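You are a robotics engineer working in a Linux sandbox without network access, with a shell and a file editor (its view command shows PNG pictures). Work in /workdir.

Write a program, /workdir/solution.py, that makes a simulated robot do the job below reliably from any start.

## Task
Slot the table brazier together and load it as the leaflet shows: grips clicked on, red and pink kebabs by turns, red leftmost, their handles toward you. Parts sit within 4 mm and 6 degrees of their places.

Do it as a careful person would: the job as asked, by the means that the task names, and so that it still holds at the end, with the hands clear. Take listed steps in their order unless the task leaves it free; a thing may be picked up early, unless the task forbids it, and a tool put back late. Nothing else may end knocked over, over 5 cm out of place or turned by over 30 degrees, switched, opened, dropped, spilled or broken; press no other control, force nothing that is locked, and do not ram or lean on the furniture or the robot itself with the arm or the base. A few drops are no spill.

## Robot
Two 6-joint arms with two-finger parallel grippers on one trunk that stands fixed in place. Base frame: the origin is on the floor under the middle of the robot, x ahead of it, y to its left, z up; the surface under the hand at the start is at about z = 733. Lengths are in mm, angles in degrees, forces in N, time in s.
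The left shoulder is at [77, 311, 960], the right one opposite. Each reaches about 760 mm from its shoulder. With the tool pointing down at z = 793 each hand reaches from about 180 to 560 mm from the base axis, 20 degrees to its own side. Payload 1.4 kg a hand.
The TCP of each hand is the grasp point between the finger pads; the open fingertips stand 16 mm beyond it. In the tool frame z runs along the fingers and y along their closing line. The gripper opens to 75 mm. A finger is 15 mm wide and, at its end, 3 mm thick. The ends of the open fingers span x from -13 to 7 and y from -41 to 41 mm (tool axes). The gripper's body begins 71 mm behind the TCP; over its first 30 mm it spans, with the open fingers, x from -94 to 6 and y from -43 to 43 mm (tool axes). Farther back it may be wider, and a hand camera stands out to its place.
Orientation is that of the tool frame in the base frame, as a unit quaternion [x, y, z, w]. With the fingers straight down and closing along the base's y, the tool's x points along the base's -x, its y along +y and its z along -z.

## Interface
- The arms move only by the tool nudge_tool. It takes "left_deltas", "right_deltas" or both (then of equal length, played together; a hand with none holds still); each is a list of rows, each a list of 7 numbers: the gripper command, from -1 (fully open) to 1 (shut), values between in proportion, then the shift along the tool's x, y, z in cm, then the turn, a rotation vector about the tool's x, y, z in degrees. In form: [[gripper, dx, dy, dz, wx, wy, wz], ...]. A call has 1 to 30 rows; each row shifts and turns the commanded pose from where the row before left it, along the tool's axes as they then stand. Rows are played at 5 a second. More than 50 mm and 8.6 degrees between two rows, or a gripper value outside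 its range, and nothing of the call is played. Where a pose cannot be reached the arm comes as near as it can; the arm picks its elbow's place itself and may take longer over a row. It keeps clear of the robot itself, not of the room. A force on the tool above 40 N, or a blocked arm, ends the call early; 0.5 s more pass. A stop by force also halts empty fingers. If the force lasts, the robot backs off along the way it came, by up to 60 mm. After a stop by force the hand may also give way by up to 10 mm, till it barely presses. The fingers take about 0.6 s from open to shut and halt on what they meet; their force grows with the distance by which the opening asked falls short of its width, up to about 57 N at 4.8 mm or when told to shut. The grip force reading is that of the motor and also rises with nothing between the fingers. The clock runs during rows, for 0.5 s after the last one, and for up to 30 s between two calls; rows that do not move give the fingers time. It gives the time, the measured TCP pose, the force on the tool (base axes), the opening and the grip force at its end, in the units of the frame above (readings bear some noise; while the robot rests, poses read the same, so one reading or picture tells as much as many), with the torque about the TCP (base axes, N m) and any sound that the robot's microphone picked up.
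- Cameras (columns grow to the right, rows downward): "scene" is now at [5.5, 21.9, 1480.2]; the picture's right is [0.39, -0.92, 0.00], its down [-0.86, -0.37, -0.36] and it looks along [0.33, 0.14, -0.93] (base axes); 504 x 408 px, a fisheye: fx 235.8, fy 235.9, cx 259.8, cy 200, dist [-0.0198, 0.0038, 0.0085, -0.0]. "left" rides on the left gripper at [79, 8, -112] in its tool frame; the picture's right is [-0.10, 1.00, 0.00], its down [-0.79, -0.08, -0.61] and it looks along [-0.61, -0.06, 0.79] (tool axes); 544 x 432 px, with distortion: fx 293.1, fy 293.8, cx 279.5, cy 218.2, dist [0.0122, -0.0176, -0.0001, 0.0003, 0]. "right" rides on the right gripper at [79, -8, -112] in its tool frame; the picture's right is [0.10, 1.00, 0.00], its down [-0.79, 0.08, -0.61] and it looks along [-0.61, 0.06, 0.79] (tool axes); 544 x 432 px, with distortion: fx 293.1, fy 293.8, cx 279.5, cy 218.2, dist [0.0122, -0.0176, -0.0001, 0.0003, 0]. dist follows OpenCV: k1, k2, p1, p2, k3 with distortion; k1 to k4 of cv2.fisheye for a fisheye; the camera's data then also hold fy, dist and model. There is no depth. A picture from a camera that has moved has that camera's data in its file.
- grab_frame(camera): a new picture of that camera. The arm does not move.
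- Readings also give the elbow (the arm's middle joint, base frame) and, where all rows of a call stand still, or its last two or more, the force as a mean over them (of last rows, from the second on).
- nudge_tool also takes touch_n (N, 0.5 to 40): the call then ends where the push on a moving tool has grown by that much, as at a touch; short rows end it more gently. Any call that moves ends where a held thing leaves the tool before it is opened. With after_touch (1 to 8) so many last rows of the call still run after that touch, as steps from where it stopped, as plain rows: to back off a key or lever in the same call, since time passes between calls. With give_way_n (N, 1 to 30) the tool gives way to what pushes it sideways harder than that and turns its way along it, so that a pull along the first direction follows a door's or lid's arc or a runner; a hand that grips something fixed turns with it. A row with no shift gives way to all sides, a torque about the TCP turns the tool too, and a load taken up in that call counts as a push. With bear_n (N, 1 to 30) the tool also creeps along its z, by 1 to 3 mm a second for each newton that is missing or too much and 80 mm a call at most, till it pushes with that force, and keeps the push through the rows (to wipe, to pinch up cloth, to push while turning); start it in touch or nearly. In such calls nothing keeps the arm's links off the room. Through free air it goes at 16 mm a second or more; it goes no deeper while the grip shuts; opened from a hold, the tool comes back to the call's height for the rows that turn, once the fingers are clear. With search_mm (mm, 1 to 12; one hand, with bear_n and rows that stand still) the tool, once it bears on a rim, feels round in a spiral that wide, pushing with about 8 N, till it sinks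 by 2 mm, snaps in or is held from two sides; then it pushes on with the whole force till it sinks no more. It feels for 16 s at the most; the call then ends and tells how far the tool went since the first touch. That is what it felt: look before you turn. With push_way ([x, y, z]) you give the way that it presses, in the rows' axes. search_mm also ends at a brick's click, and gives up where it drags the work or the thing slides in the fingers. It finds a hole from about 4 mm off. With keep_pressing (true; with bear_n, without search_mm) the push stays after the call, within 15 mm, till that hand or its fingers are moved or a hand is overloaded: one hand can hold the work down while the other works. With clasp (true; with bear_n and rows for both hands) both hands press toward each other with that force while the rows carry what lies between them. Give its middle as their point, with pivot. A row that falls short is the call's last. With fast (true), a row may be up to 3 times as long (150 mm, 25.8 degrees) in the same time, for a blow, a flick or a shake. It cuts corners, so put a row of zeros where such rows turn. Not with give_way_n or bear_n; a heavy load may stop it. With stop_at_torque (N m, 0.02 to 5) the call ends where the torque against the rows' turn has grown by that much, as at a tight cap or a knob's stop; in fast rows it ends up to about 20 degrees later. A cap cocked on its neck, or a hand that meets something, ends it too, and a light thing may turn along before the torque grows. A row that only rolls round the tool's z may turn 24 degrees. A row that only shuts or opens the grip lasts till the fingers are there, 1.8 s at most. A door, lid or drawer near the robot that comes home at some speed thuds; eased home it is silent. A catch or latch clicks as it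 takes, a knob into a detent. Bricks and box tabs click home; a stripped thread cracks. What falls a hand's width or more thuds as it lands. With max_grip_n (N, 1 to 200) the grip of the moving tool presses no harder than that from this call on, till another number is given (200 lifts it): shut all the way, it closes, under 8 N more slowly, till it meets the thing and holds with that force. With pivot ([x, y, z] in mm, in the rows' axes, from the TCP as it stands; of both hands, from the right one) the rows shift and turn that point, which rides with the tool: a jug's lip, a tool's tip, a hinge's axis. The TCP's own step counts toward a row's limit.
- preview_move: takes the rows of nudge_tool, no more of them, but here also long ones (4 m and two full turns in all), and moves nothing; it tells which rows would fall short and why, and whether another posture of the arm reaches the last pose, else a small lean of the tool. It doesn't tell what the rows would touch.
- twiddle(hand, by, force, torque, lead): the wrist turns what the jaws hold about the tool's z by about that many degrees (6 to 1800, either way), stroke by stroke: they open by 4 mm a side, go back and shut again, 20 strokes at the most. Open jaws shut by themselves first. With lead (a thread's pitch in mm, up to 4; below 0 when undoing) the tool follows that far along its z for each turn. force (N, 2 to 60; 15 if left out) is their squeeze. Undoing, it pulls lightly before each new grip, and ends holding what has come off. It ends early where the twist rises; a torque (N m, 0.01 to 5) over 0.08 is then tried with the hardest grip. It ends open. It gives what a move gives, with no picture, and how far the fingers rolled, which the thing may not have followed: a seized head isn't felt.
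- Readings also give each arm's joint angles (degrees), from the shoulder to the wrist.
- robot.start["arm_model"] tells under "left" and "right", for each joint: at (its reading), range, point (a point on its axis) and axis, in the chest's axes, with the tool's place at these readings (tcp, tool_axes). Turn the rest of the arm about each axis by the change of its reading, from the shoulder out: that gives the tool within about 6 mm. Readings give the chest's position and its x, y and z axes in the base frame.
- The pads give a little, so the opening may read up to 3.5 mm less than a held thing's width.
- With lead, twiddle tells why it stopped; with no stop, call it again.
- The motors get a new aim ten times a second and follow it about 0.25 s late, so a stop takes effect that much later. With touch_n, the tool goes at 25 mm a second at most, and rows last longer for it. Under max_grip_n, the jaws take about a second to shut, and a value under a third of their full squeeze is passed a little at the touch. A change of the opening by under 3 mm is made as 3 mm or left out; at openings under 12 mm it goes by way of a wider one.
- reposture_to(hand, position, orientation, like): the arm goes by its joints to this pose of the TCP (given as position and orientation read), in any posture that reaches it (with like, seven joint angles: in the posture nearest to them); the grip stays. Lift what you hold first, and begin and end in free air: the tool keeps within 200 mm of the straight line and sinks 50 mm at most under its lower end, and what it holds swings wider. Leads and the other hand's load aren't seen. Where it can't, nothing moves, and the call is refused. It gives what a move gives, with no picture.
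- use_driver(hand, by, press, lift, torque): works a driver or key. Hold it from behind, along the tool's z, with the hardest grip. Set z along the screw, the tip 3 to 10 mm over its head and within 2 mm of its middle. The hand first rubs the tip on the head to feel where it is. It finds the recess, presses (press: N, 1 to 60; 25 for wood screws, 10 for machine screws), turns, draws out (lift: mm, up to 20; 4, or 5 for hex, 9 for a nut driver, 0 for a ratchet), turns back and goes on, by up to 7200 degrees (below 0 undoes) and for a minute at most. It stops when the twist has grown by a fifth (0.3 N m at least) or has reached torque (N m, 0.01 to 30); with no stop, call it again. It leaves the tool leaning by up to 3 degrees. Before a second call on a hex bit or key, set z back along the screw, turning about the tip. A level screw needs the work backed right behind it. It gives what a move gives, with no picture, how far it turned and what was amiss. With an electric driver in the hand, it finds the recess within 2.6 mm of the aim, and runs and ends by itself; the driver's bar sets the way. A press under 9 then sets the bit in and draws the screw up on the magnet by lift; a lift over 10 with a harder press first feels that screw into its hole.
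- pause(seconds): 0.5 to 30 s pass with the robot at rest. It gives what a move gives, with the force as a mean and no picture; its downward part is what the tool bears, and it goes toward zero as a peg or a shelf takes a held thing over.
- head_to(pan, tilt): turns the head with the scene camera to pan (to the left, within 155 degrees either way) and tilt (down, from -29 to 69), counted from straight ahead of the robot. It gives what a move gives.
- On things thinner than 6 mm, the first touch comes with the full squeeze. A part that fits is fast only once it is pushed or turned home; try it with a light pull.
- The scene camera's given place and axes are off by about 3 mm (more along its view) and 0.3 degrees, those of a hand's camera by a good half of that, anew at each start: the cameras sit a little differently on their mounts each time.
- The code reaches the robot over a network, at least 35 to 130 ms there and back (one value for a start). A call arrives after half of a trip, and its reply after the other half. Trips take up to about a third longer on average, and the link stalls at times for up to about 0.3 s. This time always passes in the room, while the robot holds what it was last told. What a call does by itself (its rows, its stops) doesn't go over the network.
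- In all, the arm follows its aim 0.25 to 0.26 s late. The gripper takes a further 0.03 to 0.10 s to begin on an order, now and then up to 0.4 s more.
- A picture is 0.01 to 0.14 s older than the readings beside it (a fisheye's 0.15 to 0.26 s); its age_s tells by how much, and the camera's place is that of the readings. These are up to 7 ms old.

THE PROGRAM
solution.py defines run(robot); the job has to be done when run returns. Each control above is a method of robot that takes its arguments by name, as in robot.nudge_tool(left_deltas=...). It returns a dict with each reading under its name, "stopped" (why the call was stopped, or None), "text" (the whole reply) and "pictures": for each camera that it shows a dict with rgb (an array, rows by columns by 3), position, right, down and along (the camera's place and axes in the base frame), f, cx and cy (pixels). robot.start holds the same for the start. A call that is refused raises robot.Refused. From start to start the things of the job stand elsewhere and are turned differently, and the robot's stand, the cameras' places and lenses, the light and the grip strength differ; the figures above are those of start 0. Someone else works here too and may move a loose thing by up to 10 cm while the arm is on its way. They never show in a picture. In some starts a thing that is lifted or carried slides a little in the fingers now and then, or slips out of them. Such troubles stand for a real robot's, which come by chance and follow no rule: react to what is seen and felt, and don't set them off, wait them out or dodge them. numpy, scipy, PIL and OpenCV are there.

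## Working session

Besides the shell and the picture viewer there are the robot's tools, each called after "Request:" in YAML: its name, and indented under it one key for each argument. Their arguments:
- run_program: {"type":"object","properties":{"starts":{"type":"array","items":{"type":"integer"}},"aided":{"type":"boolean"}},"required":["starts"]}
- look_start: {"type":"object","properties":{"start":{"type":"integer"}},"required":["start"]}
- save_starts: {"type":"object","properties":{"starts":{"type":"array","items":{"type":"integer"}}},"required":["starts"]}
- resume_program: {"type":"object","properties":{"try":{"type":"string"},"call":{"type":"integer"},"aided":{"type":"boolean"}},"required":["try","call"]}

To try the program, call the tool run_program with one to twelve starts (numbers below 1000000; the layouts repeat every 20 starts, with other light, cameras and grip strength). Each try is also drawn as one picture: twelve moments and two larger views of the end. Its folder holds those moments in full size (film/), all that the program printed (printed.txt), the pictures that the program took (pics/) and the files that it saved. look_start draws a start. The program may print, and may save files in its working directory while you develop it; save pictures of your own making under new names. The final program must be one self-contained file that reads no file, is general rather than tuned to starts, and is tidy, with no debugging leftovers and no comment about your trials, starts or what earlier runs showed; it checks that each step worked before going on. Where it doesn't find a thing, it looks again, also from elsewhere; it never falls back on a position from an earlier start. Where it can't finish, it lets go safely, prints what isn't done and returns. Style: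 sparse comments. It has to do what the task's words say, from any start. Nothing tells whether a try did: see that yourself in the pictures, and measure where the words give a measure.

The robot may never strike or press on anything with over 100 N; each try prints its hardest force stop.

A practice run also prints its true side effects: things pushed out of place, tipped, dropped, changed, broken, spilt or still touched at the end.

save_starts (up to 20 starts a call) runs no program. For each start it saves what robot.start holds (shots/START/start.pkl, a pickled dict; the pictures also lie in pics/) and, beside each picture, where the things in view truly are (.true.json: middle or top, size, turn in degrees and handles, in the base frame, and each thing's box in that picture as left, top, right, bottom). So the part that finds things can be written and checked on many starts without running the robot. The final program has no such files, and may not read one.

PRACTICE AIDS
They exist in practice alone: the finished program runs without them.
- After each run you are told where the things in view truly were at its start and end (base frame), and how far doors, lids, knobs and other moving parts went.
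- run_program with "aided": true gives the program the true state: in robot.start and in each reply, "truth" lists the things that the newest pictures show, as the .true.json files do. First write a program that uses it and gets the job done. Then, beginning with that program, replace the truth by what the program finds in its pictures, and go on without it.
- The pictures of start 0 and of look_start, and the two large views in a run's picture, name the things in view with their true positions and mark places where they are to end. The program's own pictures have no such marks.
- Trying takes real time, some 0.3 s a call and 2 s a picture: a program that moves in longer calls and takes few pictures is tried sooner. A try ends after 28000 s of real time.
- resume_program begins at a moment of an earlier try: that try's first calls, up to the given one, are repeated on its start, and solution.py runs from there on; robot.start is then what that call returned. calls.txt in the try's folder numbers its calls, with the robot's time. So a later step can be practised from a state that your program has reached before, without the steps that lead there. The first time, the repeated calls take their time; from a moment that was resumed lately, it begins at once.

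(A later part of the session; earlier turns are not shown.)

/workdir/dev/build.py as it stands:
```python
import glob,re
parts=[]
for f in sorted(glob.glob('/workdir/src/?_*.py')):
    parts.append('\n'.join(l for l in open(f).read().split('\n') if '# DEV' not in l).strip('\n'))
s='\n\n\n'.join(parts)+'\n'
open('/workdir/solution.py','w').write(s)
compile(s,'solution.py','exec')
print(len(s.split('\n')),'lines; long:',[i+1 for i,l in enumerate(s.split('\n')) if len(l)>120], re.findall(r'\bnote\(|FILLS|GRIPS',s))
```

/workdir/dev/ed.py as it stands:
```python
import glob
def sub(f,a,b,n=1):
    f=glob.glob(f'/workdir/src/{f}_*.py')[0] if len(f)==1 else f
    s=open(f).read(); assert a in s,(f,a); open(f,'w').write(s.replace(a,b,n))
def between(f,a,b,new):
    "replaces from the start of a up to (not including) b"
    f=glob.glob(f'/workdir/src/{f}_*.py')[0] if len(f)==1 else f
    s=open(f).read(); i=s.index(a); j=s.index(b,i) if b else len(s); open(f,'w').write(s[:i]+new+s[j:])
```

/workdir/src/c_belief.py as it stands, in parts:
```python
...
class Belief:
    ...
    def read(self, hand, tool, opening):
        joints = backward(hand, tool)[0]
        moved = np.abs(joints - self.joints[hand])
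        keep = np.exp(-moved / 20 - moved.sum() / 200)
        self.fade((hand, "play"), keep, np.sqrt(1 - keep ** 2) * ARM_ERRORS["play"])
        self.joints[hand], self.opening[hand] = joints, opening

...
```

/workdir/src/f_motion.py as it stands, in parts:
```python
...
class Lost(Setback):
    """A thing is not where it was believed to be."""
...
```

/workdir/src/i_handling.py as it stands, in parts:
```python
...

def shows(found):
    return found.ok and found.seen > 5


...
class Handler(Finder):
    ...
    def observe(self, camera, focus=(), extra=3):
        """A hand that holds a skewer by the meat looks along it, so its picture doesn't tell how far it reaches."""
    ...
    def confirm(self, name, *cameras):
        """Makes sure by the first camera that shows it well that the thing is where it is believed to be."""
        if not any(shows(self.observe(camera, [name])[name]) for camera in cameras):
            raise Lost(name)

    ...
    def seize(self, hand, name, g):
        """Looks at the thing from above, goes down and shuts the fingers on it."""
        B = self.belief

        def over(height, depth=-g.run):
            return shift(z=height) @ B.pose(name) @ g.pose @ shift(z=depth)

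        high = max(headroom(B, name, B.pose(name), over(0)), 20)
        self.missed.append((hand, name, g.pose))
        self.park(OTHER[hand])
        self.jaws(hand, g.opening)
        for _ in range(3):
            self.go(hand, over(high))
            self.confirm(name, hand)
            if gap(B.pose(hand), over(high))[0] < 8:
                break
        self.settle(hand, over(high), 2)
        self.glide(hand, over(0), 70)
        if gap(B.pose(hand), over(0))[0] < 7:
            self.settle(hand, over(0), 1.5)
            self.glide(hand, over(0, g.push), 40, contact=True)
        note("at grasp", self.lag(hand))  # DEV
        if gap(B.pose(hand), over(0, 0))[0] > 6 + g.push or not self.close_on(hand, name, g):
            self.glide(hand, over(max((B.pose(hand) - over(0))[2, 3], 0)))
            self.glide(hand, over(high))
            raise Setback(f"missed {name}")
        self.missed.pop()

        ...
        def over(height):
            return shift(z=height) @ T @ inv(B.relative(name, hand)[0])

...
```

```bash
cd /workdir; cat src/h_grasps.py; cat dev/go.sh; cat dev/f.sh; ls runs | tail -30
```

```text
from g_looking import *  # DEV


# ---------------------------------------------------------------- grasps

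X_AXIS, Y_AXIS = np.eye(3)[:2]
GRASP = np.dtype([("pose", float, (4, 4)), ("held", float, (4, 4)), ("style", "U5")] + [
    (field, float) for field in ("cost", "give", "run", "push", "lift", "width", "opening", "force")])
TIP_GAP = 1.5


def span(limit, step):
    return np.arange(-limit, limit + 1, step)


def grasp(pose, held, style, cost, width, opening, give=0.0, run=12.0, push=0.0, lift=40.0, force=200):
    """The tool comes along its z for `run`, to `pose` on the thing and `push` beyond; once lifted, it is at `held`."""
    return tuple(map(locals().get, GRASP.names))


def pinches(points, closing, leans, bite, width, opening, cost=0.0, style="flat", at=np.eye(4), **more):
    """Tool poses on a thing. The fingertips reach `bite` past a point, or up to `give` less where the table is in
    the way, and lean from the thing's upright about the closing line."""
    rows = []
    for (k, point), y, lean in itertools.product(enumerate(points), (closing, -closing), leans):
        T = at @ frame(np.cross(UP, y), y, -UP, point) @ turn("y", lean) @ shift(z=bite - 16)
        rows.append(grasp(T, T, style, cost + 0.5 * (k > 0), width, opening, **more))
    return rows


def ledge_pinches():
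    """Pinches on the ledge of a fallen end plate. Taken askew, the plate turns square to the pads as it lifts."""
    rows = []
    for face, sign, skew, lean in itertools.product((1, -1), (1, -1), span(35, 5), span(45, 15)):
        y, z = sign * UP, -face * Y_AXIS
        square = frame(np.cross(y, z), y, z, (0, face * 9.5, LEDGE - 2))
        T = square @ turn("x", skew) @ turn("y", lean)
        width = 4 * np.cos(skew * DEG) + 12.5 * abs(np.sin(skew * DEG))
        opening = 2 * round(max(width + 9, 19) / 2)
        tips = np.array(list(itertools.product((-5.5, 6.5), (-opening / 2 - 3, opening / 2 + 3), (16,))))
        depth = ((face * carry(T, tips)[:, 1]).min() - 2) / -(face * T[1, 2])
        push = (opening - width) / 2 * abs(np.tan(skew * DEG)) + 2
        held = square @ turn("y", lean) @ shift(z=-10 - abs(skew) / 10)
        cost = 2 + (skew / 18) ** 2 + (lean / 40) ** 2
        rows.append(grasp(T @ shift(z=depth), held, "skew", cost, 4, opening, push=push, lift=75))
    return rows


def rims(*places):
    return [shift(x, 0, z) @ turn("y", angle) for x, z, angle in places]


FEET = rims((0, 0, 180), (60, 0, 180), (-60, 0, 180))
END_RIMS = rims((90, 15, 90), (-90, 15, -90), (0, TAB_TOP, 0), (46, 95, 0), (-46, 95, 0), (79, 95, 0), (-79, 95, 0))
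TEETH = rims(*[(x, 75, 0) for x in span(76, 38)])


def rim_pinches(places):
    """Pinches on the raised rims of a fallen plate, askew like those on a ledge."""
    rows = []
    for rim, skew in itertools.product(places, (22, 29, 36, 43, -22, -29, -36, -43)):
        for square, *_ in pinches([(0, 0, 0)], Y_AXIS, span(40, 20), 14, 3, 20, at=rim):
            T = square @ shift(z=9) @ turn("x", skew) @ shift(z=-9)
            cost = 2.5 + (skew / 20) ** 2 + (skew / 40) ** 20 + abs(rim[0, 3]) / 60
            rows.append(grasp(T, square, "skew", cost, 3, 20, run=28, lift=110))
    return rows


FOOT_PINCHES = [row for rim in FEET for row in pinches([(0, 0, 0)], Y_AXIS, span(40, 20), 24, 3, 24, 1, at=rim)]
GRASPS = dict(
    base=pinches([(x, y, 14) for x in (0, 60, -60) for y in (101, -101)], Y_AXIS, span(20, 10), 3, 3, 22)
    + pinches([(x, 0, 14) for x in (148.5, -148.5)], X_AXIS, span(20, 10), 3, 3, 22),
    end_plate=pinches([(0, 0, 96), (35, 0, 80), (-35, 0, 80)], Y_AXIS, span(50, 10), 8, 3, 24)
    + pinches([(0, 0, 110)], X_AXIS, span(40, 10), 8, 30, 46, 1.5, "edge")
    + FOOT_PINCHES + ledge_pinches() + rim_pinches(FEET + END_RIMS),
    side_plate=pinches([(0, 0, 55), (38, 0, 55), (-38, 0, 55)], Y_AXIS, span(54, 9), 10, 3, 22)
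    + FOOT_PINCHES + rim_pinches(FEET + TEETH),
    grate=pinches([(0, 0, 19)], X_AXIS, span(32, 8), 11, 5.5, 28, lift=90),
    briquette=[row for opening, cost in ((60, 0), (48, 0.8)) for row in pinches(
        [(0, 0, 0), (22, 0, 0), (-22, 0, 0)], Y_AXIS, span(60, 10), 11, 36, opening, cost, "edge", give=7, force=20)]
    + [row for roll, width in ((0, 36), (30, 31), (-30, 31)) for row in pinches(
        [(x, 0, 0) for x in (0, 15, -15, 30, -30)], Y_AXIS, span(40, 20), 1, width, width + 10, 3, "edge",
        turn("x", roll), force=20)],
    grip=pinches([(0, 0, 16)], Y_AXIS, span(40, 10), 11, 13, 30, give=4)
    + [row for at in turn("x", [90, -90]) for row in
       pinches([(0, 0, 0)], X_AXIS, span(30, 10), 6, 60, 75, 0, "ends", shift(z=10) @ at, give=5)
       + pinches([(0, 0, 0)], Y_AXIS, span(15, 15), 6, 26, 42, 0, "width", shift(z=13) @ at, give=5)]
    + pinches([(0, 0, 0)], X_AXIS, span(40, 10), 8, 60, 75, 2, "ends", shift(z=6) @ turn("x", 180)),
    red_kebab=pinches([(-112, 0, 0), (-125, 0, 0)], Y_AXIS, span(48, 8), 11, 16.5, 32, give=4, force=22)
    + [row for bite, cost in ((9, 4), (1, 5)) for row in pinches(
        [(-20, 0, 0), (-41, 0, 0)], Y_AXIS, span(48, 12), bite, 28, 40, cost, "edge", force=6)],
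    # Mince dents under any grip that could hold the skewer level by its handle. It rolls square to the pads.
    pink_kebab=[(turn("x", roll) @ pose, *rest)
                for roll, bite, cost in ((0, 11, 0), (0, 6, 1.2), (10, 6, 2), (-10, 6, 2), (0, 1, 5))
                for pose, *rest in pinches([(-20, 0, 0), (-41, 0, 0)], Y_AXIS, span(48, 8), bite, 23, 32, cost, "edge",
                                           give=max(bite - 5, 0), force=4)])


@functools.lru_cache
def sound_grasps(kind):
    def sound(g):
        hand, own = hand_shape("left", g.opening), carry(inv(g.pose @ shift(z=g.push)), SHAPES[kind].skin)
        body = inside(hand, own[own[:, 2] < -67]).min(initial=9)
        return body > 1 and inside(SHAPES[kind], carry(g.pose, hand.skin)).min() > 0.2

    choices = np.array(GRASPS[kind], GRASP).view(np.recarray)
    return choices[list(map(sound, choices))]


def grasps(kind):
    """The grasps in which the open hand keeps clear of the thing itself."""
    return sound_grasps(kind).copy()


def lowest(hand, tools, openings):
    """Height over the table of the open hand's lowest corner."""
    out = np.zeros(len(tools))
    for size in set(openings):
        out[openings == size] = carry(tools[openings == size], hand_shape(hand, size).corners)[..., 2].min(-1)
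    return out - TABLE


def grasps_at(hand, kind, T):
    """The grasps on a thing at T that its support leaves room for."""
    choices = grasps(kind)
    tools = T @ choices.pose
    height = carry(T, SHAPES[kind].corners)[:, 2].min() - TABLE
    support = height * (height > 2) * (choices.give > 0)
    back = np.maximum(support + TIP_GAP - lowest(hand, tools, choices.opening), 0) / np.maximum(-tools[:, 2, 2], 1e-3)
    choices.cost[(choices.style == "skew") & (T[2, 2] > 0.9)] = np.inf
    choices.cost += np.where((back <= choices.give) & (tools[:, 2, 2] < -0.3), 0.2 * back, np.inf)
    retreat = shift(z=-np.minimum(back, choices.give))
    choices.pose, choices.held = choices.pose @ retreat, choices.held @ retreat
    return choices


def grounded(shape, T):
    return shift(z=TABLE - carry(T, shape.corners)[..., 2].min(-1)) @ T


def settled(shape, T):
    """The pose that a thing left nearly upright on the table rocks into."""
    return grounded(shape, shift(*T[:3, 3]) @ turn("z", heading(T)) if T[2, 2] > 0.9 else T)


def headroom(belief, name, T, tools):
    """The lift that brings the fingertips clear of the thing's top."""
    return carry(T, belief.shape(name).corners)[:, 2].max() - carry(tools, [(0, 0, 16)])[..., 0, 2] + 15


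def tilt(tools):
    return np.arccos(np.clip(-tools[..., 2, 2], -1, 1)) / DEG


def awkwardness(belief, hand, tools, lifted, least=2.5):
    """Cost of working with the tool in these poses; infinite out of reach."""
    spare = np.minimum(belief.solve(hand, tools)[1], belief.solve(hand, lifted)[1])
    clear = body_room(carry(tools, [(86, 0, -119)]))[..., 0] > 9
    return np.where(clear & (spare > least), (tilt(tools) / 40) ** 2 + 8 / np.maximum(spare, 1), np.inf)


def rate(belief, hand, name, T, choices, rise=0.0, least=2.5, tightest=2.0):
    """Cost of each grasp while the thing is at T; infinite where it cannot be done."""
    tools = T @ choices.pose
    lifted = shift(z=np.maximum(headroom(belief, name, T, tools), np.maximum(choices.lift, rise))) @ tools
    cost = awkwardness(belief, hand, tools @ shift(z=choices.push), lifted @ shift(z=choices.push), least)
    possible = np.isfinite(cost + choices.cost) & (lowest(hand, tools, choices.opening) > 0)
    cost[~possible] = np.inf
    ignore = [name, OTHER[hand]] + ["tray"] * ("kebab" in name)
    for size in set(choices.opening[possible]):
        k = np.flatnonzero((choices.opening == size) & possible)
        poses = np.array([tools[k], lifted[k], tools[k] @ shift(z=-choices.run[k])])
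        room = clearance(belief, hand, poses, size, ignore, {}, 12, 12).min(0)
        cost[k] += np.where(room > tightest, 0.2 * (12 - room), np.inf)
    return cost


def straddles(belief, names, tools, openings):
    """Whether a rim of one of the named things would come between the fingertips."""
    tips = np.column_stack(grid((-5.5, 6.5), np.linspace(-0.55, 0.55, 25), 16))
    tips = np.einsum("nij,npj->npi", tools[:, :3, :3], tips * (1 + np.outer(openings - 1, Y_AXIS))[:, None])
    return distance_to(belief, names, tips + tools[:, None, :3, 3] + 2 * UP, 5).min(1) < 0


def burden(belief, name, others):
    """Cost for other things that lie in the way of lifting this one."""
    lifted = carry(shift(z=np.arange(8, 60, 2.5)) @ belief.pose(name), belief.shape(name).skin)
    return min((distance_to(belief, set(others) - {name}, lifted, 5) < 0).sum() / 4, 20)


def taking_costs(giver, hold, local, choices, costs):
    """Adds to the costs of the other hand's grasps for nearness to a hand that holds the thing at `local`."""
    costs = np.array(costs)
    for size in set(choices.opening[np.isfinite(costs)]):
        k = np.flatnonzero((choices.opening == size) & np.isfinite(costs))
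        tools = local @ choices.pose[k] @ shift(z=[[0], [-25], [-50]])
        points = carry(tools, hand_shape(OTHER[giver], size).skin)
        apart = np.min([inside(hand_shape(giver, w), points).min((0, 2)) for w in (hold.width, hold.opening)], 0)
        costs[k] += np.where(apart > 7.5, 30 / np.maximum(apart, 1), np.inf)
    return costs
#!/bin/bash
# usage: go.sh [run ck [steps]]  -> writes the dev driver as solution.py
cd /workdir; cp dev/driver.py solution.py
if [ -n "$2" ]; then sed -i "s/^RESUME=None/RESUME=('$(basename runs/$1*)',$2)/" solution.py; fi
if [ -n "$3" ]; then sed -i "s/^STEPS=999/STEPS=$3/" solution.py; fi
grep -E "^(RESUME|STEPS)" solution.py
if [ -n "$DROPS" ]; then sed -i "s/^DROPS={}/DROPS=dict($DROPS)/" solution.py; grep ^DROPS solution.py; fi

if [ -n "$TOPPLE" ]; then sed -i "s/^TOPPLE={}/TOPPLE=dict($TOPPLE)/" solution.py; grep ^TOPPLE solution.py; fi
if [ -n "$OFFSET" ]; then sed -i "s/^OFFSET={}/OFFSET=dict($OFFSET)/" solution.py; grep ^OFFSET solution.py; fi
if [ -n "$UNTIL" ]; then sed -i "s/^UNTIL=99/UNTIL=$UNTIL/" solution.py; grep ^UNTIL solution.py; fi
#!/bin/bash
grep -v -E '^\s+(File|~|\^|self\.|return|raise|if |stopped|Dev\.|Traceback)' /workdir/runs/$1/dev.log | grep -v '^$' | sed -E 's/^(CHECKPOINT [0-9]+).*( g1:\S+ g2:\S+).*/\1\2/'
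066_start305
066_start306
066_start307
066_start308
066_start309
067_start310
067_start311
067_start312
067_start313
067_start314
067_start315
067_start316
067_start317
067_start318
067_start319
068_start300
068_start302
068_start311
068_start312
068_start316
068_start318
069_start311
070_start311
071_start302
071_start305
071_start312
071_start313
071_start316
071_start318
072_start311
```

```bash
cd /workdir/dev; python3 - <<'EOF'
from ed import *
sub('i','''            self.go(hand, over(high))
            self.confirm(name, hand)
            if gap''','''            self.go(hand, over(high))
            found = self.observe(hand, [name])[name]
            if hidden(found):
                found = self.observe("scene", [name])[name]
            if not (found.ok or hidden(found)):
                raise Lost(name)
            if gap''')
sub('i','''def shows(found):
    return found.ok and found.seen > 5
''','''def hidden(found):
    return found.seen <= 5


def shows(found):
    return found.ok and not hidden(found)
''')
EOF
cd /workdir; bash dev/f.sh 068_start312 | grep -n -i -E "briq|setback|CHECKPOINT|slide" | cut -c1-220 | head -70
```

```text
1:CHECKPOINT 0  clock 0  t=0 M121
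20:CHECKPOINT 40 g1:10/3/90 g2:2/1/1
21:    slide [465.9  17. ] -78.6813147786907 [30. 37. 35. 26.] [8.]
27:CHECKPOINT 59 g1:10/3/90 g2:2/1/1
28:    slide [418.6  25.2] -79.59542619912409 [25. 26. 25. 23. 22. 20. 19. 10.] [1.9]
34:CHECKPOINT 81 g1:10/3/90 g2:2/1/1
35:    slide [411.9  21.3] -85.1903995247951 [14. 18.] [1.9]
41:CHECKPOINT 91 g1:10/3/90 g2:2/0/0
42:    put briquette1 right ('briquette', 0) [inf inf]
46:CHECKPOINT 99 g1:10/3/90 g2:2/0/0
47:    slide [411.9  29.2] -90.1831506739016 [14. 18. 13.] [1.7]
53:CHECKPOINT 116 g1:10/3/90 g2:2/0/0
60:CHECKPOINT 126 g1:10/3/90 g2:2/0/0
71:CHECKPOINT 139 g1:10/3/90 g2:2/0/0
80:CHECKPOINT 148 g1:10/3/90 g2:2/0/0
88:CHECKPOINT 164 g1:10/3/90 g2:2/0/0
99:CHECKPOINT 180 g1:10/3/90 g2:2/0/0
106:CHECKPOINT 189 g1:10/3/90 g2:2/0/0
120:CHECKPOINT 207 g1:10/3/90 g2:2/1/1
127:CHECKPOINT 217 g1:10/3/90 g2:2/1/1
141:CHECKPOINT 238 g1:10/3/90 g2:2/1/1
148:CHECKPOINT 247 g1:10/3/90 g2:2/1/1
153:CHECKPOINT 255 g1:10/3/90 g2:2/0/0
160:CHECKPOINT 263 g1:10/3/90 g2:2/0/0
174:CHECKPOINT 282 g1:10/3/90 g2:2/0/0
175:    choose ('left', 'briquette1') edge [  0.   0.   5.   0. 180.   0.] 2.2
181:CHECKPOINT 291 g1:10/3/90 g2:2/0/0
182:    put briquette1 left ('briquette', 0) [inf 2.1]
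194:CHECKPOINT 302 g1:10/3/90 g2:2/0/0
195:f_motion.Setback: no way to take a briquette to its place
196:    fills red_kebab1:0.40 red_kebab2:0.40 red_kebab3:0.44 pink_kebab1:0.69 pink_kebab2:0.69 pink_kebab3:0.56 briquette2:0.61 grip1:0.50 grip2:0.60
197:CHECKPOINT 307 g1:10/3/90 g2:2/0/0
198:    choose ('left', 'briquette2') edge [  0.   0.   5.   0. 180.   0.] 26.4
201:f_motion.Setback: missed briquette2
202:    fills red_kebab1:0.42 red_kebab2:0.42 red_kebab3:0.47 pink_kebab1:0.72 pink_kebab2:0.69 pink_kebab3:0.57 briquette2:0.60 grip1:0.56 grip2:0.66
203:CHECKPOINT 317 g1:10/3/90 g2:2/0/0
204:    choose ('right', 'briquette2') edge [ -21.1    0.     4.9   -0.  -170.    -0. ] 7.1
210:CHECKPOINT 326 g1:10/3/90 g2:2/0/0
211:    put briquette2 right ('briquette', 1) [2.4 inf]
223:CHECKPOINT 338 g1:10/3/90 g2:2/0/0
242:CHECKPOINT 356 g1:1/0/0 g2:1/0/0
247:CHECKPOINT 364 g1:2/0/0 g2:1/0/0
253:CHECKPOINT 374 g1:2/0/0 g2:1/0/0
264:CHECKPOINT 389 g1:3/1/1 g2:3/1/1
272:CHECKPOINT 404 g1:3/1/1 g2:4/0/16
286:CHECKPOINT 425 g1:3/1/1 g2:5/0/0
292:CHECKPOINT 436 g1:3/1/1 g2:5/0/0
303:CHECKPOINT 448 g1:4/0/0 g2:4/0/0
308:CHECKPOINT 456 g1:1/0/0 g2:4/0/0
314:CHECKPOINT 466 g1:3/0/0 g2:4/0/0
324:CHECKPOINT 482 g1:3/0/0 g2:4/0/0
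335:CHECKPOINT 495 g1:2/0/0 g2:4/0/0
340:CHECKPOINT 503 g1:3/0/0 g2:4/0/0
346:CHECKPOINT 515 g1:4/0/2 g2:4/0/0
357:CHECKPOINT 530 g1:4/1/1 g2:4/0/0
365:CHECKPOINT 545 g1:3/1/2 g2:4/0/1
380:CHECKPOINT 566 g1:3/0/2 g2:4/0/0
387:CHECKPOINT 576 g1:3/0/2 g2:4/0/0
397:CHECKPOINT 587 g1:3/0/2 g2:4/0/0
404:CHECKPOINT 596 g1:3/0/2 g2:4/0/0
414:CHECKPOINT 608 g1:3/0/2 g2:4/0/0
421:CHECKPOINT 617 g1:3/0/2 g2:4/0/0
431:CHECKPOINT 628 g1:3/0/2 g2:4/0/0
438:CHECKPOINT 638 g1:3/0/2 g2:4/0/0
448:CHECKPOINT 650 g1:3/0/2 g2:4/0/0
455:CHECKPOINT 659 g1:3/0/2 g2:4/0/0
465:CHECKPOINT 671 g1:3/0/2 g2:4/0/0
472:CHECKPOINT 681 g1:3/0/2 g2:4/0/0
482:CHECKPOINT 693 g1:3/0/2 g2:4/0/0
501:CHECKPOINT 699 end t=1524 M361
```

```bash
cd /workdir; cat src/f_motion.py; cat dev/driver.py
```

```text
from e_search import *  # DEV


# ---------------------------------------------------------------- motion

class Setback(Exception):
    """A step did not work out; the job looks again and retries."""


class Lost(Setback):
    """A thing is not where it was believed to be."""

    def __init__(self, name):
        super().__init__(f"lost sight of {name}")
        self.name = name


PARKED = dict(left=np.linspace((56, -25, 28, 80, 0, 0), (41, 20, -12, 75, 0, 0), 6),
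              right=np.linspace((-42, -25, 28, 80, 0, 0), (-27, 20, -12, 75, 0, 0), 6))
JOINT_FRICTION = np.array([0.03, 0.24, 0.08, 0.22, 0.24, 0.26])
JOINT_GIVE = np.array([0.17, 0.17, 0.17, 4.0, 4.0, 4.0])


def inside(shape, points, reach=60.0):
    """Distance of points from a shape, both in its frame; exact only below `reach`."""
    flat = points.reshape(-1, 3).astype(np.float32)
    out = np.full(len(flat), reach, np.float32)
    near = np.flatnonzero(((flat > shape.corners.min(0) - reach) & (flat < shape.corners.max(0) + reach)).all(1))
    if len(near):
        planes, ends, flat = shape.planes.astype(np.float32), np.cumsum(shape.counts), flat[near].T
        heights = [(planes[a:b, :3] @ flat + planes[a:b, 3:]).max(0) for a, b in zip(ends - shape.counts, ends)]
        out[near] = np.minimum(np.min(heights, 0), reach)
    return out.reshape(points.shape[:-1])


def distance_to(belief, names, points, reach=60.0):
    flat = points.reshape(-1, 3).astype(np.float32)
    low, high, out = flat.min(0), flat.max(0), np.full(len(flat), reach, np.float32)
    for name in names:
        T, s = belief.pose(name), belief.shape(name)
        middle = carry(T, [s.middle])[0]
        if norm(middle - np.clip(middle, low, high)) < s.radius + reach:
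            T = inv(T).astype(np.float32)
            out = np.minimum(out, inside(s, flat @ T[:3, :3].T + T[:3, 3], reach))
    return out.reshape(points.shape[:-1])


def body_room(points):
    """Distance of points from the robot's trunk, deck and shoulders, less the margin that the arms keep."""
    x, y, z = np.moveaxis(points, -1, 0)
    deck = np.max([x - DECK[0] - 15, np.abs(y) - DECK[1] - 12, z - DECK[2] + 8], 0)
    return np.min([np.hypot(x + 10, y) - 90, deck, np.maximum(np.hypot(x - 75, np.abs(y) - 300) - 54, z - 1000)], 0)


def clearance(belief, hand, tools, opening=None, ignore=(), loads=None, reach=40.0, sink=0.0):
    """Least distance of the hand, its arm and what it holds from everything else, for each tool pose."""
    if loads is None:
        loads = {name: belief.relative(name, hand)[0] for name in belief.held(hand)}
    shape = hand_shape(hand, round(belief.opening[hand] if opening is None else opening))
    skin = np.vstack([shape.skin] + [carry(T, belief.shape(name).skin) for name, T in loads.items()])
    points = carry(tools, skin)
    names = [n for n in list(belief.things) + [OTHER[hand]] if n not in ignore and n not in loads]
    sparse, own, (right, left) = points[..., ::5, :], arm_spheres(hand, tools), belief.fence
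    as_read = carry(forward(hand, belief.solve(hand, tools)[0]), np.vstack([shape.corners, skin[::7]]))
    gaps = [distance_to(belief, names, points, reach), points[..., 2] - belief.floor + sink * (skin[:, 2] > -20),
            body_room(as_read), body_room(own[..., 6:, :]) - ARM_RADII[6:] + 10,
            sparse[..., 1] - right, left - sparse[..., 1], own[..., 1] - ARM_RADII - right,
            distance_to(belief, names, own, reach + 55) - ARM_RADII, own[..., 2] - ARM_RADII - TABLE,
            norm(sparse[..., None, :] - own[..., None, :2, :]).min(-1) - 35]
    if reach < 20:
        theirs = np.vstack([carry(belief.pose(name), belief.shape(name).skin) for name in names])
        theirs = theirs[norm(theirs[:, None] - tools[..., :3, 3].reshape(-1, 3)[::7]).min(1) < 200]
        gaps += [inside(shape, carry(inv(tools), theirs), reach)] * (len(theirs) > 0)
    if OTHER[hand] not in ignore:
        other = arm_spheres(OTHER[hand], belief.pose(OTHER[hand]))
        gaps += [(norm(sparse[..., None, :] - other) - ARM_RADII).min(-1),
                 (norm(own[..., None, :] - other) - ARM_RADII - ARM_RADII[:, None]).min(-1)]
    return np.min([g.min(-1) for g in gaps], 0)


def effort(hand, a, b):
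    """Roughly the seconds that a move between two sets of joint angles takes."""
    A, B = forward(hand, a), forward(hand, b)
    return np.maximum(norm(A[..., :3, 3] - B[..., :3, 3]) / 200, norm(a - b) / 45)


def plan_path(belief, hand, goal, margin=22.0):
    """Motor angles from here to the goal by a lazy roadmap search, or None."""
    start = belief.joints[hand]
    ends = belief.true_tool(hand, np.array([start, goal]))
    room = clearance(belief, hand, ends)

    def free(joints):
        tools = belief.true_tool(hand, joints)
        away = norm(tools[:, None, :3, 3] - ends[:, :3, 3])
        needed = np.minimum(margin, (room - 2.5 + 0.12 * away).min(1))
        return clearance(belief, hand, tools, reach=margin + 5) >= needed

    def joined(a, b):
        path = np.linspace(a, b, int(effort(hand, a, b) * 12) + 3)[1:-1]
        return free(path[::3]).all() and free(path).all()

    if joined(start, goal):
        return [goal]
    rng = np.random.default_rng(1)
    for count in (60, 250):
        share = np.r_[np.zeros(4), np.ones(4), np.clip(rng.uniform(-0.2, 1.2, count), 0, 1)]
        offsets = np.c_[rng.normal(-20, 50, count), rng.normal(0, 50, count), rng.uniform(0, 220, count)]
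        offsets = np.vstack([np.outer([30, 60, 100, 150] * 2, UP), offsets])
        tilts = np.vstack([np.zeros((8, 6)), np.c_[np.zeros((count, 3)), rng.normal(0, count / 15 + 8, (count, 3))]])
        tools = shift(*offsets.T) @ belief.true_tool(hand, start + share[:, None] * (goal - start)) @ from_vector(tilts)
        nodes, spare = belief.solve(hand, tools)
        nodes = nodes[spare > 2]
        nodes = np.vstack([start, goal, nodes[free(nodes)] if len(nodes) else nodes])
        cost = effort(hand, nodes[:, None], nodes[None]) + 0.3
        cost[0, 1] = cost[1, 0] = np.inf
        checked = set()
        while len(checked) < 150:
            length, before = dijkstra(np.where(np.isfinite(cost), cost, 0), indices=1, return_predecessors=True)
            if not np.isfinite(length[0]):
                break
            route = [0]
            while route[-1] != 1:
                route.append(before[route[-1]])
            for i, j in zip(route, route[1:]):
                if (i, j) not in checked:
                    checked.add((i, j))
                    if not joined(nodes[i], nodes[j]):
                        cost[i, j] = cost[j, i] = np.inf
                        break
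            else:
                return list(nodes[route[1:]])
    return None


class Rig:
    """The robot's arms and cameras, tied to the belief."""

    def __init__(self, robot):
        self.robot, self.belief, self.heard = robot, Belief(), ""
        self.tool, self.lens, self.aim, self.command, self.drag, self.trim, self.asked = ({} for _ in range(7))
        self.take(robot.start)
        for camera, picture in robot.start["pictures"].items():
            self.mount(camera, picture)
        for hand in HANDS:
            self.aim[hand] = self.command[hand] = self.belief.joints[hand]
            self.drag[hand], self.trim[hand], self.asked[hand] = np.zeros(6), np.zeros(6), 75.0

    def take(self, reply):
        self.reply = reply
        self.heard += str(reply.get("heard") or "")
        for hand in HANDS:
            T = shift(*reply[hand + "_position"])
            T[:3, :3] = Rotation.from_quat(reply[hand + "_orientation"]).as_matrix()
            self.tool[hand] = T
            self.belief.read(hand, T, reply[hand + "_grip_width"])
        return reply

    def mount(self, camera, picture):
        C = frame(picture["right"], picture["down"], picture["along"], picture["position"])
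        C[:3, :3] = Rotation.from_matrix(C[:3, :3]).as_matrix()
        if camera in HANDS:
            C = inv(self.tool[camera]) @ C
            if norm(C[:3, 3] - CAMERA_PLACE[camera]) < 4:
                C[:3, 3] = CAMERA_PLACE[camera]
        self.belief.mounts[camera], self.lens[camera] = C, View(camera, picture)

    def picture(self, camera):
        picture = self.robot.grab_frame(camera=camera)["pictures"][camera]
        if camera not in HANDS:
            self.mount(camera, picture)
        return View(camera, picture)

    def play(self, hand, commands, **options):
        """Sends the steps between commanded motor angles as rows. Returns why the move was stopped, or None."""
        far, angle = gap(forward(hand, commands[:-1]), forward(hand, commands[1:]))
        counts = np.maximum(far / 47, angle / 8).astype(int) + 1
        pieces = [np.linspace(a, b, n, False) for a, b, n in zip(commands, commands[1:], counts)]
        poses = forward(hand, np.vstack(pieces + [commands[-1]]))
        steps = to_vector(inv(poses[:-1]) @ poses[1:]) * (0.1, 0.1, 0.1, 1, 1, 1)
        rows = np.c_[np.full(len(steps), 1 - self.asked[hand] / 37.5), steps].tolist()
        for k in range(0, len(rows), 30):
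            try:
                reply = self.take(self.robot.nudge_tool(**{hand + "_deltas": rows[k:k + 30]}, **options))
                stopped = reply["stopped"] or "out of reach" * ("out of reach" in reply["text"])
            except self.robot.Refused:
                stopped = "refused"
            if stopped:
                self.take_over(hand)
                return stopped
        return None

    def take_over(self, hand):
        """Goes on from where the robot itself has left the hand."""
        self.aim[hand], self.trim[hand] = self.belief.joints[hand], np.zeros(6)
        self.command[hand] = self.aim[hand] + self.lead(hand, self.aim[hand]) + self.drag[hand]

    def lead(self, hand, joints):
        """What the command needs beyond the motor angles to bear the load."""
        return self.trim[hand] - JOINT_GIVE * self.belief.torques(hand, joints, links=False)

    def follow(self, hand, path, speed=220.0, contact=False, **options):
        """Moves through motor angles, leading each joint by its friction. In contact the lag is kept."""
        knots = [self.aim[hand]] + list(path)
        dense = np.vstack([np.linspace(a, b, 30)[k > 0:] for k, (a, b) in enumerate(zip(knots, knots[1:]))])
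        tools = forward(hand, dense)
        far, angle = gap(tools[:-1], tools[1:])
        rows = np.r_[0, np.cumsum(np.maximum(far / (speed / 5), angle / min(7.0, speed / 15)) + 1e-6)]
        steps = np.ones(int(rows[-1]) + 1)
        if len(steps) > 2:
            steps = np.r_[0.5, steps, 0.4]
        marks = np.r_[0, np.cumsum(steps), steps.sum()] * rows[-1] / steps.sum()
        joints = np.column_stack([np.interp(marks, rows, column) for column in dense.T])
        drags = [self.drag[hand]]
        for step in np.diff(joints, axis=0):
            drags.append(np.clip(drags[-1] + 4 * step, -JOINT_FRICTION, JOINT_FRICTION))
        commands = joints + drags + self.lead(hand, joints)
        commands[0] = self.command[hand]
        commands[1:] = np.clip(commands[1:], *LIMITS)
        self.aim[hand], self.drag[hand], self.command[hand] = joints[-1], drags[-1], commands[-1]
        stopped = self.play(hand, commands, **options)
        if not contact and not stopped:
            miss = 0.75 * (self.aim[hand] - self.belief.joints[hand])
            self.aim[hand] = self.aim[hand] - miss
            if self.belief.held(hand):
                self.trim[hand] = self.trim[hand] + miss
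            else:
                self.command[hand] = self.command[hand] - miss
        return stopped

    def relax(self, hand):
        """Ends all pushing and bearing, so that the hand stays put when it lets go."""
        self.aim[hand], self.trim[hand], self.drag[hand] = self.belief.joints[hand], np.zeros(6), np.zeros(6)
        self.play(hand, np.linspace(self.command[hand], self.aim[hand], 4))
        self.command[hand] = self.aim[hand]

    def lag(self, hand):
        """How far the tool stands from where it was sent."""
        return self.tool[hand][:3, 3] - forward(hand, self.aim[hand])[:3, 3]

    def settle(self, hand, T, within=1.2, tries=3):
        """Takes out what the soft joints leave between the tool and T."""
        for _ in range(tries):
            A = self.belief.pose(hand)
            if max(norm((A - T)[:3, 3] * (1, 1, 0.5)), 2 * gap(A, T)[1]) < within:
                break
            if self.follow(hand, [self.belief.solve(hand, T)[0]], 60):
                raise Setback("the hand met something")

    def travel(self, hand, goal, margin=22.0):
        """Free move around everything, to motor angles."""
        if norm(goal - self.belief.joints[hand]) < 0.3:
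            return
        path = plan_path(self.belief, hand, goal, margin)
        if path is None:
            raise Setback("no way there")
        if self.follow(hand, path, 150 if self.belief.held(hand) else 220):
            raise Setback("the move was stopped")
        if gap(self.tool[hand], forward(hand, goal))[0] > 20:
            raise Setback("the arm fell short")

    def go(self, hand, T, margin=22.0):
        goal, spare = self.belief.solve(hand, T)
        if spare < 0:
            raise Setback("out of reach")
        self.travel(hand, goal, margin)

    def parking(self, hand):
        """Motor angles out of the way; farther from the shoulder if what the hand holds needs the room."""
        room = clearance(self.belief, hand, self.belief.true_tool(hand, PARKED[hand]), ignore=[OTHER[hand]])
        return PARKED[hand][np.argmax(np.minimum(room, 30)) if self.belief.held(hand) else 0]

    def park(self, hand):
        """Takes the hand out of the way. The other one goes first if it hems this one in."""
        goal = self.parking(hand)
        if norm(goal - self.belief.joints[hand]) > 4:
            if plan_path(self.belief, hand, goal) is None:
                self.travel(OTHER[hand], self.parking(OTHER[hand]))
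            self.travel(hand, goal)

    def glide(self, hand, T, speed=80.0, within=None, **options):
        """Straight move. Returns why it was stopped, or None."""
        A = self.belief.true_tool(hand, self.aim[hand])
        step = to_vector(inv(A) @ T)
        shares = np.linspace(0, 1, int(norm(step[:3]) / 15 + norm(step[3:]) / 6) + 2)[1:]
        path, spare = self.belief.solve(hand, A @ from_vector(shares[:, None] * step))
        if spare.min() < -1.5:
            raise Setback("out of reach")
        stopped = self.follow(hand, path, speed, **options)
        if within and not stopped:
            self.settle(hand, T, within)
        return stopped

    def jaws(self, hand, opening, force=200):
        self.asked[hand] = float(np.clip(opening, 0, 75))
        self.play(hand, np.zeros((2, 6)), max_grip_n=force)
        return self.belief.opening[hand]
import sys,os; sys.path[:0]=['/workdir/src','/workdir/dev']
import traceback
from j_job import *
from hook import *
notes(); watch(Watcher)
RESUME=None
STEPS=999
DROPS={}
TOPPLE={}
OFFSET={}
UNTIL=99
class Dev(Job):
    steps=0; doom=None; tested=set(); dice=np.random.default_rng(int(os.getcwd().split('start')[-1])+1000*int(os.getcwd().split('/')[-1][:3]))
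    def step(s):
        checkpoint(s,' '.join(map(short,list(s.placed)[-1:]))+f" clock {s.reply['clock']:.0f} "+(errs(s.belief,s.robot.truth) if s.robot.truth else ''))
        Dev.steps+=1
        if Dev.steps>STEPS or len(s.placed)>=UNTIL: raise KeyboardInterrupt
        return Job.step(s)
    def seize(s,hand,name,g):
        Dev.doom=None; Job.seize(s,hand,name,g)
        if name not in Dev.tested and Dev.dice.random()<DROPS.get(KINDS[name],0):
            Dev.doom=30. if Dev.dice.random()<0.3 else Dev.dice.uniform(80,380)
        Dev.tested.add(name)
    def carry_on(s,hand,name,due):
        if KINDS[name] in TOPPLE and s.belief.things[name].parent:
            ang=TOPPLE.pop(KINDS[name]); B=s.belief; sh=B.shape(name); local=inv(B.relative(name,hand)[0])
            x,y,a=Dev.dice.uniform((230,-150,0),(560,520,360),(8000,3)).T
            rest=shift(x,y)@turn('z',a); P=shift(z=45 if 'kebab' in name else 8)@grounded(sh,rest@turn('x',ang))
            room=floor_room(B,set(B.things)-{name},grounded(sh,rest@turn('x',90)),sh.skin)
            ok=np.argsort(-room*((B.solve(hand,P@local)[1]>5)&(B.solve(hand,shift(z=90)@P@local)[1]>5)))[:200]
            k=next(k for k in ok if clearance(B,hand,P[k]@local)>1)
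            s.go(hand,shift(z=60)@P[k]@local); s.glide(hand,P[k]@local); log('    TOPPLE',to_vector(P[k]))
            s.jaws(hand,70); s.glide(hand,shift(z=80)@B.pose(hand)); s.jaws(hand,0,6); raise Setback('toppled')
        return Job.carry_on(s,hand,name,due)
    def put(s,hand,name,place):
        if 'all' in OFFSET and 'kebab' in name and (name,) not in Dev.tested:
            Dev.tested.add((name,)); OFFSET[KINDS[name]]=(Dev.dice.uniform(3,OFFSET['all'])*Dev.dice.choice((-1,1)),0,0); log('    by',OFFSET[KINDS[name]])
        if KINDS[name] not in OFFSET: return Job.put(s,hand,name,place)
        p=copy.copy(place); p.pose=place.pose@shift(*OFFSET.pop(KINDS[name])); log('    OFFSET',name)
        Job.put(s,hand,name,p); s.placed[name]=place
    def play(s,hand,commands,**o):
        B=s.belief
        if Dev.doom is not None and B.held(hand) and commands.any():
            P=forward(hand,commands); way=np.r_[0,np.cumsum(gap(P[:-1],P[1:])[0])]
            if way[-1]>Dev.doom:
                k=int(np.searchsorted(way,Dev.doom)); Dev.doom=None
                Job.play(s,hand,commands[:k+1],**o); s.command[hand]=commands[k]; s.aim[hand]=B.joints[hand]
                log('    DROP',B.held(hand),centre(B,B.held(hand)[0]))
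                s.jaws(hand,min(75,B.opening[hand]+30)); s.jaws(hand,0,6)
                return 'the held thing left the tool'
            Dev.doom-=way[-1]
        return Job.play(s,hand,commands,**o)
def run(robot):
    R=Dev(Recorder(robot))
    if RESUME: restore(R,*RESUME)
    try: R.work()
    except KeyboardInterrupt: pass
    except Exception: log(traceback.format_exc())
    checkpoint(R,'end')
```

```bash
cd /workdir; python3 dev/build.py; python3 -c "import ast;ast.parse(open('solution.py').read())"; wc -l solution.py; cp solution.py bak/solution_073.py; rm -rf bak/src_ctx22_start; cp -r src bak/src_ctx22_start; bash dev/f.sh 068_start312 | sed -n 194,204p | cut -c1-300
```

```text
2889 lines; long: [] []
2888 solution.py
CHECKPOINT 302 g1:10/3/90 g2:2/0/0
f_motion.Setback: no way to take a briquette to its place
    fills red_kebab1:0.40 red_kebab2:0.40 red_kebab3:0.44 pink_kebab1:0.69 pink_kebab2:0.69 pink_kebab3:0.56 briquette2:0.61 grip1:0.50 grip2:0.60
CHECKPOINT 307 g1:10/3/90 g2:2/0/0
    choose ('left', 'briquette2') edge [  0.   0.   5.   0. 180.   0.] 26.4
  [310] L B:17/100/1.0 Q2*:29/94/1.0
    at grasp [ 0. -0.  0.]
f_motion.Setback: missed briquette2
    fills red_kebab1:0.42 red_kebab2:0.42 red_kebab3:0.47 pink_kebab1:0.72 pink_kebab2:0.69 pink_kebab3:0.57 briquette2:0.60 grip1:0.56 grip2:0.66
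CHECKPOINT 317 g1:10/3/90 g2:2/0/0
    choose ('right', 'briquette2') edge [ -21.1    0.     4.9   -0.  -170.    -0. ] 7.1
```

Request:
run_program:
  starts: [320,321]

```text
start 320: the program ran to its end; ended at 948 s after 568 calls; force stops 0; side effects: none; picture: runs/073_start320/film.png
truly, at the start (base frame, mm): brazier base middle [517.0, 102.0, 747.0], turned -98.0 degrees; brazier end plate middle [729.0, 313.0, 762.0], turned 85.0 degrees; notched side plate middle [440.0, 430.0, 776.0], turned -90.0 degrees; brazier end plate middle [605.0, 430.0, 801.0], turned -90.0 degrees; notched side plate middle [495.0, 430.0, 776.0], turned -90.0 degrees; coal grate middle [313.0, 433.0, 749.0], turned 81.0 degrees; charcoal briquette middle [309.0, 244.0, 749.0], turned 134.0 degrees; charcoal briquette middle [319.0, -65.0, 749.0], turned 107.0 degrees; lamb cube kebab middle [556.0, -162.0, 751.0], turned -100.0 degrees; minced kebab middle [539.0, -255.0, 751.0], turned -100.0 degrees; lamb cube kebab middle [547.0, -208.0, 751.0], turned -100.0 degrees; minced kebab middle [513.0, -393.0, 751.0], turned -100.0 degrees; lamb cube kebab middle [522.0, -347.0, 751.0], turned -100.0 degrees; minced kebab middle [530.0, -301.0, 751.0], turned -100.0 degrees; wooden carrying grip middle [314.0, -158.0, 739.0], turned 44.0 degrees; wooden carrying grip middle [310.0, -246.0, 739.0], turned 115.0 degrees
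truly, at the end (base frame, mm): brazier base middle [490.0, 74.0, 747.0], turned -88.0 degrees; brazier end plate middle [493.0, -48.0, 803.0], turned 2.0 degrees; notched side plate middle [425.0, 72.0, 808.0], turned 92.0 degrees; brazier end plate middle [487.0, 196.0, 803.0], turned -178.0 degrees; notched side plate middle [555.0, 76.0, 808.0], turned 92.0 degrees; coal grate middle [490.0, 74.0, 791.0], turned 92.0 degrees; charcoal briquette middle [492.0, 6.0, 795.0], turned 92.0 degrees; charcoal briquette middle [487.0, 142.0, 795.0], turned 92.0 degrees; lamb cube kebab middle [453.0, 168.0, 839.0], turned -88.0 degrees; minced kebab middle [452.0, 129.0, 839.0], turned -88.0 degrees; lamb cube kebab middle [453.0, 92.0, 839.0], turned -88.0 degrees; minced kebab middle [456.0, 54.0, 839.0], turned -88.0 degrees; lamb cube kebab middle [456.0, 16.0, 839.0], turned -88.0 degrees; minced kebab middle [458.0, -22.0, 839.0], turned -88.0 degrees; wooden carrying grip middle [487.0, 196.0, 863.0], turned -178.0 degrees; wooden carrying grip middle [493.0, -48.0, 863.0], turned -178.0 degrees
setback: lost sight of base
the brazier is assembled and loaded

start 321: the program ran to its end; ended at 1146 s after 633 calls; force stops 0; side effects: none; picture: runs/073_start321/film.png
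truly, at the start (base frame, mm): brazier base middle [561.0, -34.0, 747.0], turned 95.0 degrees; brazier end plate middle [550.0, 280.0, 801.0], turned -90.0 degrees; notched side plate middle [440.0, 280.0, 776.0], turned -90.0 degrees; brazier end plate middle [642.0, 371.0, 745.0], turned -62.0 degrees; notched side plate middle [495.0, 280.0, 776.0], turned -90.0 degrees; coal grate middle [350.0, 221.0, 749.0], turned -89.0 degrees; charcoal briquette middle [336.0, -72.0, 749.0], turned 138.0 degrees; charcoal briquette middle [283.0, -157.0, 749.0], turned -166.0 degrees; lamb cube kebab middle [503.0, -303.0, 751.0], turned -83.0 degrees; minced kebab middle [515.0, -397.0, 751.0], turned -83.0 degrees; lamb cube kebab middle [509.0, -350.0, 751.0], turned -83.0 degrees; minced kebab middle [532.0, -537.0, 751.0], turned -83.0 degrees; lamb cube kebab middle [526.0, -490.0, 751.0], turned -83.0 degrees; minced kebab middle [520.0, -443.0, 751.0], turned -83.0 degrees; wooden carrying grip middle [376.0, -173.0, 739.0], turned -2.0 degrees; wooden carrying grip middle [323.0, -462.0, 746.0], turned -102.0 degrees
truly, at the end (base frame, mm): brazier base middle [467.0, -64.0, 747.0], turned 90.0 degrees; brazier end plate middle [467.0, 58.0, 803.0], turned 180.0 degrees; notched side plate middle [401.0, -63.0, 808.0], turned -90.0 degrees; brazier end plate middle [465.0, -185.0, 803.0], turned 0.0 degrees; notched side plate middle [532.0, -64.0, 808.0], turned -90.0 degrees; coal grate middle [465.0, -62.0, 791.0], turned -90.0 degrees; charcoal briquette middle [467.0, 4.0, 795.0], turned -90.0 degrees; charcoal briquette middle [466.0, -133.0, 795.0], turned -90.0 degrees; lamb cube kebab middle [432.0, 32.0, 839.0], turned -90.0 degrees; minced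 kebab middle [432.0, -6.0, 839.0], turned -90.0 degrees; lamb cube kebab middle [431.0, -44.0, 839.0], turned -90.0 degrees; minced kebab middle [431.0, -158.0, 839.0], turned -90.0 degrees; lamb cube kebab middle [432.0, -121.0, 839.0], turned -90.0 degrees; minced kebab middle [431.0, -83.0, 839.0], turned -90.0 degrees; wooden carrying grip middle [465.0, -185.0, 863.0], turned 0.0 degrees; wooden carrying grip middle [467.0, 58.0, 863.0], turned 0.0 degrees
setback: lost sight of end_plate2
the brazier is assembled and loaded
```

```bash
cd /workdir; cat dev/measure.py; ls runs/073_start320
```

```text
import sys, numpy as np
# rows: base, end, side, end, side, grate, briq, briq, red, pink, red, pink, red, pink, grip, grip
KINDS="base end side end side grate briq briq red pink red pink red pink grip grip".split()
def check(label, text):
    v=np.array(text.replace(';',' ').split(),float).reshape(16,4)
    b=v[0]; yaw=((b[3]+90)%180)  # turn of the long axis away from +y
    yaw=yaw-180 if yaw>90 else yaw
    # refine the turn from the two end plates
    e=v[1,:2]-v[3,:2]; e=e*np.sign(e[1]); L=e/np.linalg.norm(e); F=np.array([L[1],-L[0]])
    places=dict(end=[(0,122,803.3),(0,-122,803.3)],side=[(65,0,808.3),(-65,0,808.3)],grate=[(0,0,791)],briq=[(0,68,795),(0,-68,795)],
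      red=[(-35,y,839) for y in (95,19,-57)],pink=[(-35,y,839) for y in (57,-19,-95)],grip=[(0,122,863),(0,-122,863)])
    worst=(0,'');wa=0; used=set()
    for k,r in zip(KINDS[1:],v[1:]):
        p=np.array([(r[:2]-b[:2])@F,(r[:2]-b[:2])@L,r[2]])
        d=[np.linalg.norm(p-q) for q in places[k]]; i=int(np.argmin(d)); assert (k,i) not in used; used.add((k,i))
        worst=max(worst,(d[i],k))
        ref={'end':90,'grip':90}.get(k,0)
        a=abs((r[3]-b[3]-ref+90)%180-90); wa=max(wa,a)
        if k in('red','pink'): assert abs(r[3]+90)<30
    print(label,'worst %.1f mm (%s), %.0f deg'%(*worst,wa))
for line in sys.stdin:
    if line.strip():
        a,t=line.split(':'); check(a,t)
calls.txt
film
film.png
pics
printed.txt
solution.py
```

View /workdir/runs/073_start320/film.png

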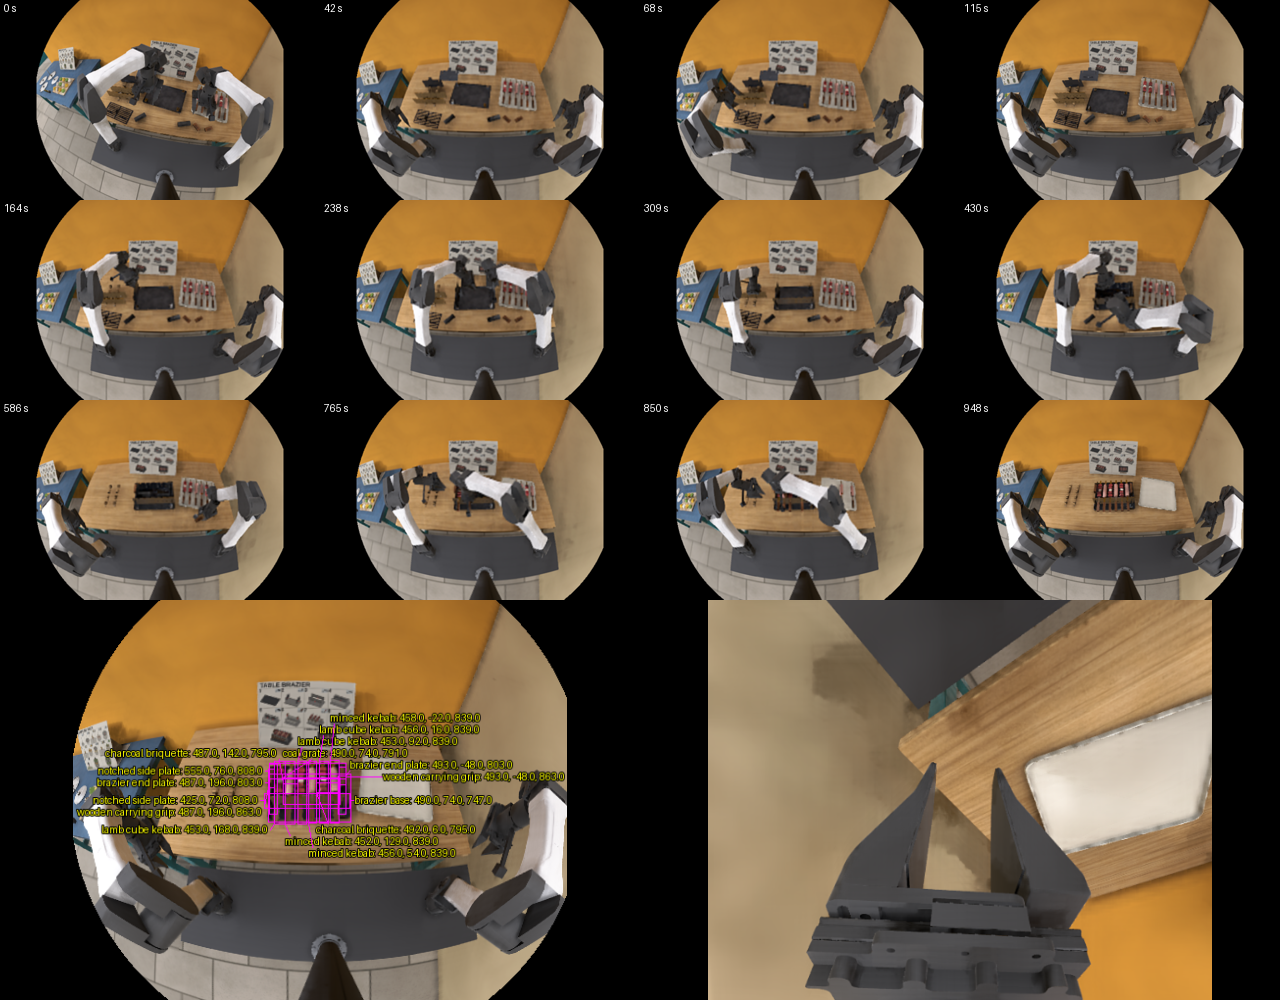

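```bash
cd /workdir; python3 dev/measure.py <<'EOF'
320: 490 74 747 -88; 493 -48 803 2; 425 72 808 92; 487 196 803 -178; 555 76 808 92; 490 74 791 92; 492 6 795 92; 487 142 795 92; 453 168 839 -88; 452 129 839 -88; 453 92 839 -88; 456 54 839 -88; 456 16 839 -88; 458 -22 839 -88; 487 196 863 -178; 493 -48 863 -178
321: 467 -64 747 90; 467 58 803 180; 401 -63 808 -90; 465 -185 803 0; 532 -64 808 -90; 465 -62 791 -90; 467 4 795 -90; 466 -133 795 -90; 432 32 839 -90; 432 -6 839 -90; 431 -44 839 -90; 431 -158 839 -90; 432 -121 839 -90; 431 -83 839 -90; 465 -185 863 0; 467 58 863 0
EOF
df -h /workdir | tail -1
```

```text
320 worst 2.0 mm (pink), 0 deg
321 worst 2.8 mm (grate), 0 deg
/dev/vda        252G   15G   67G  18% /
```

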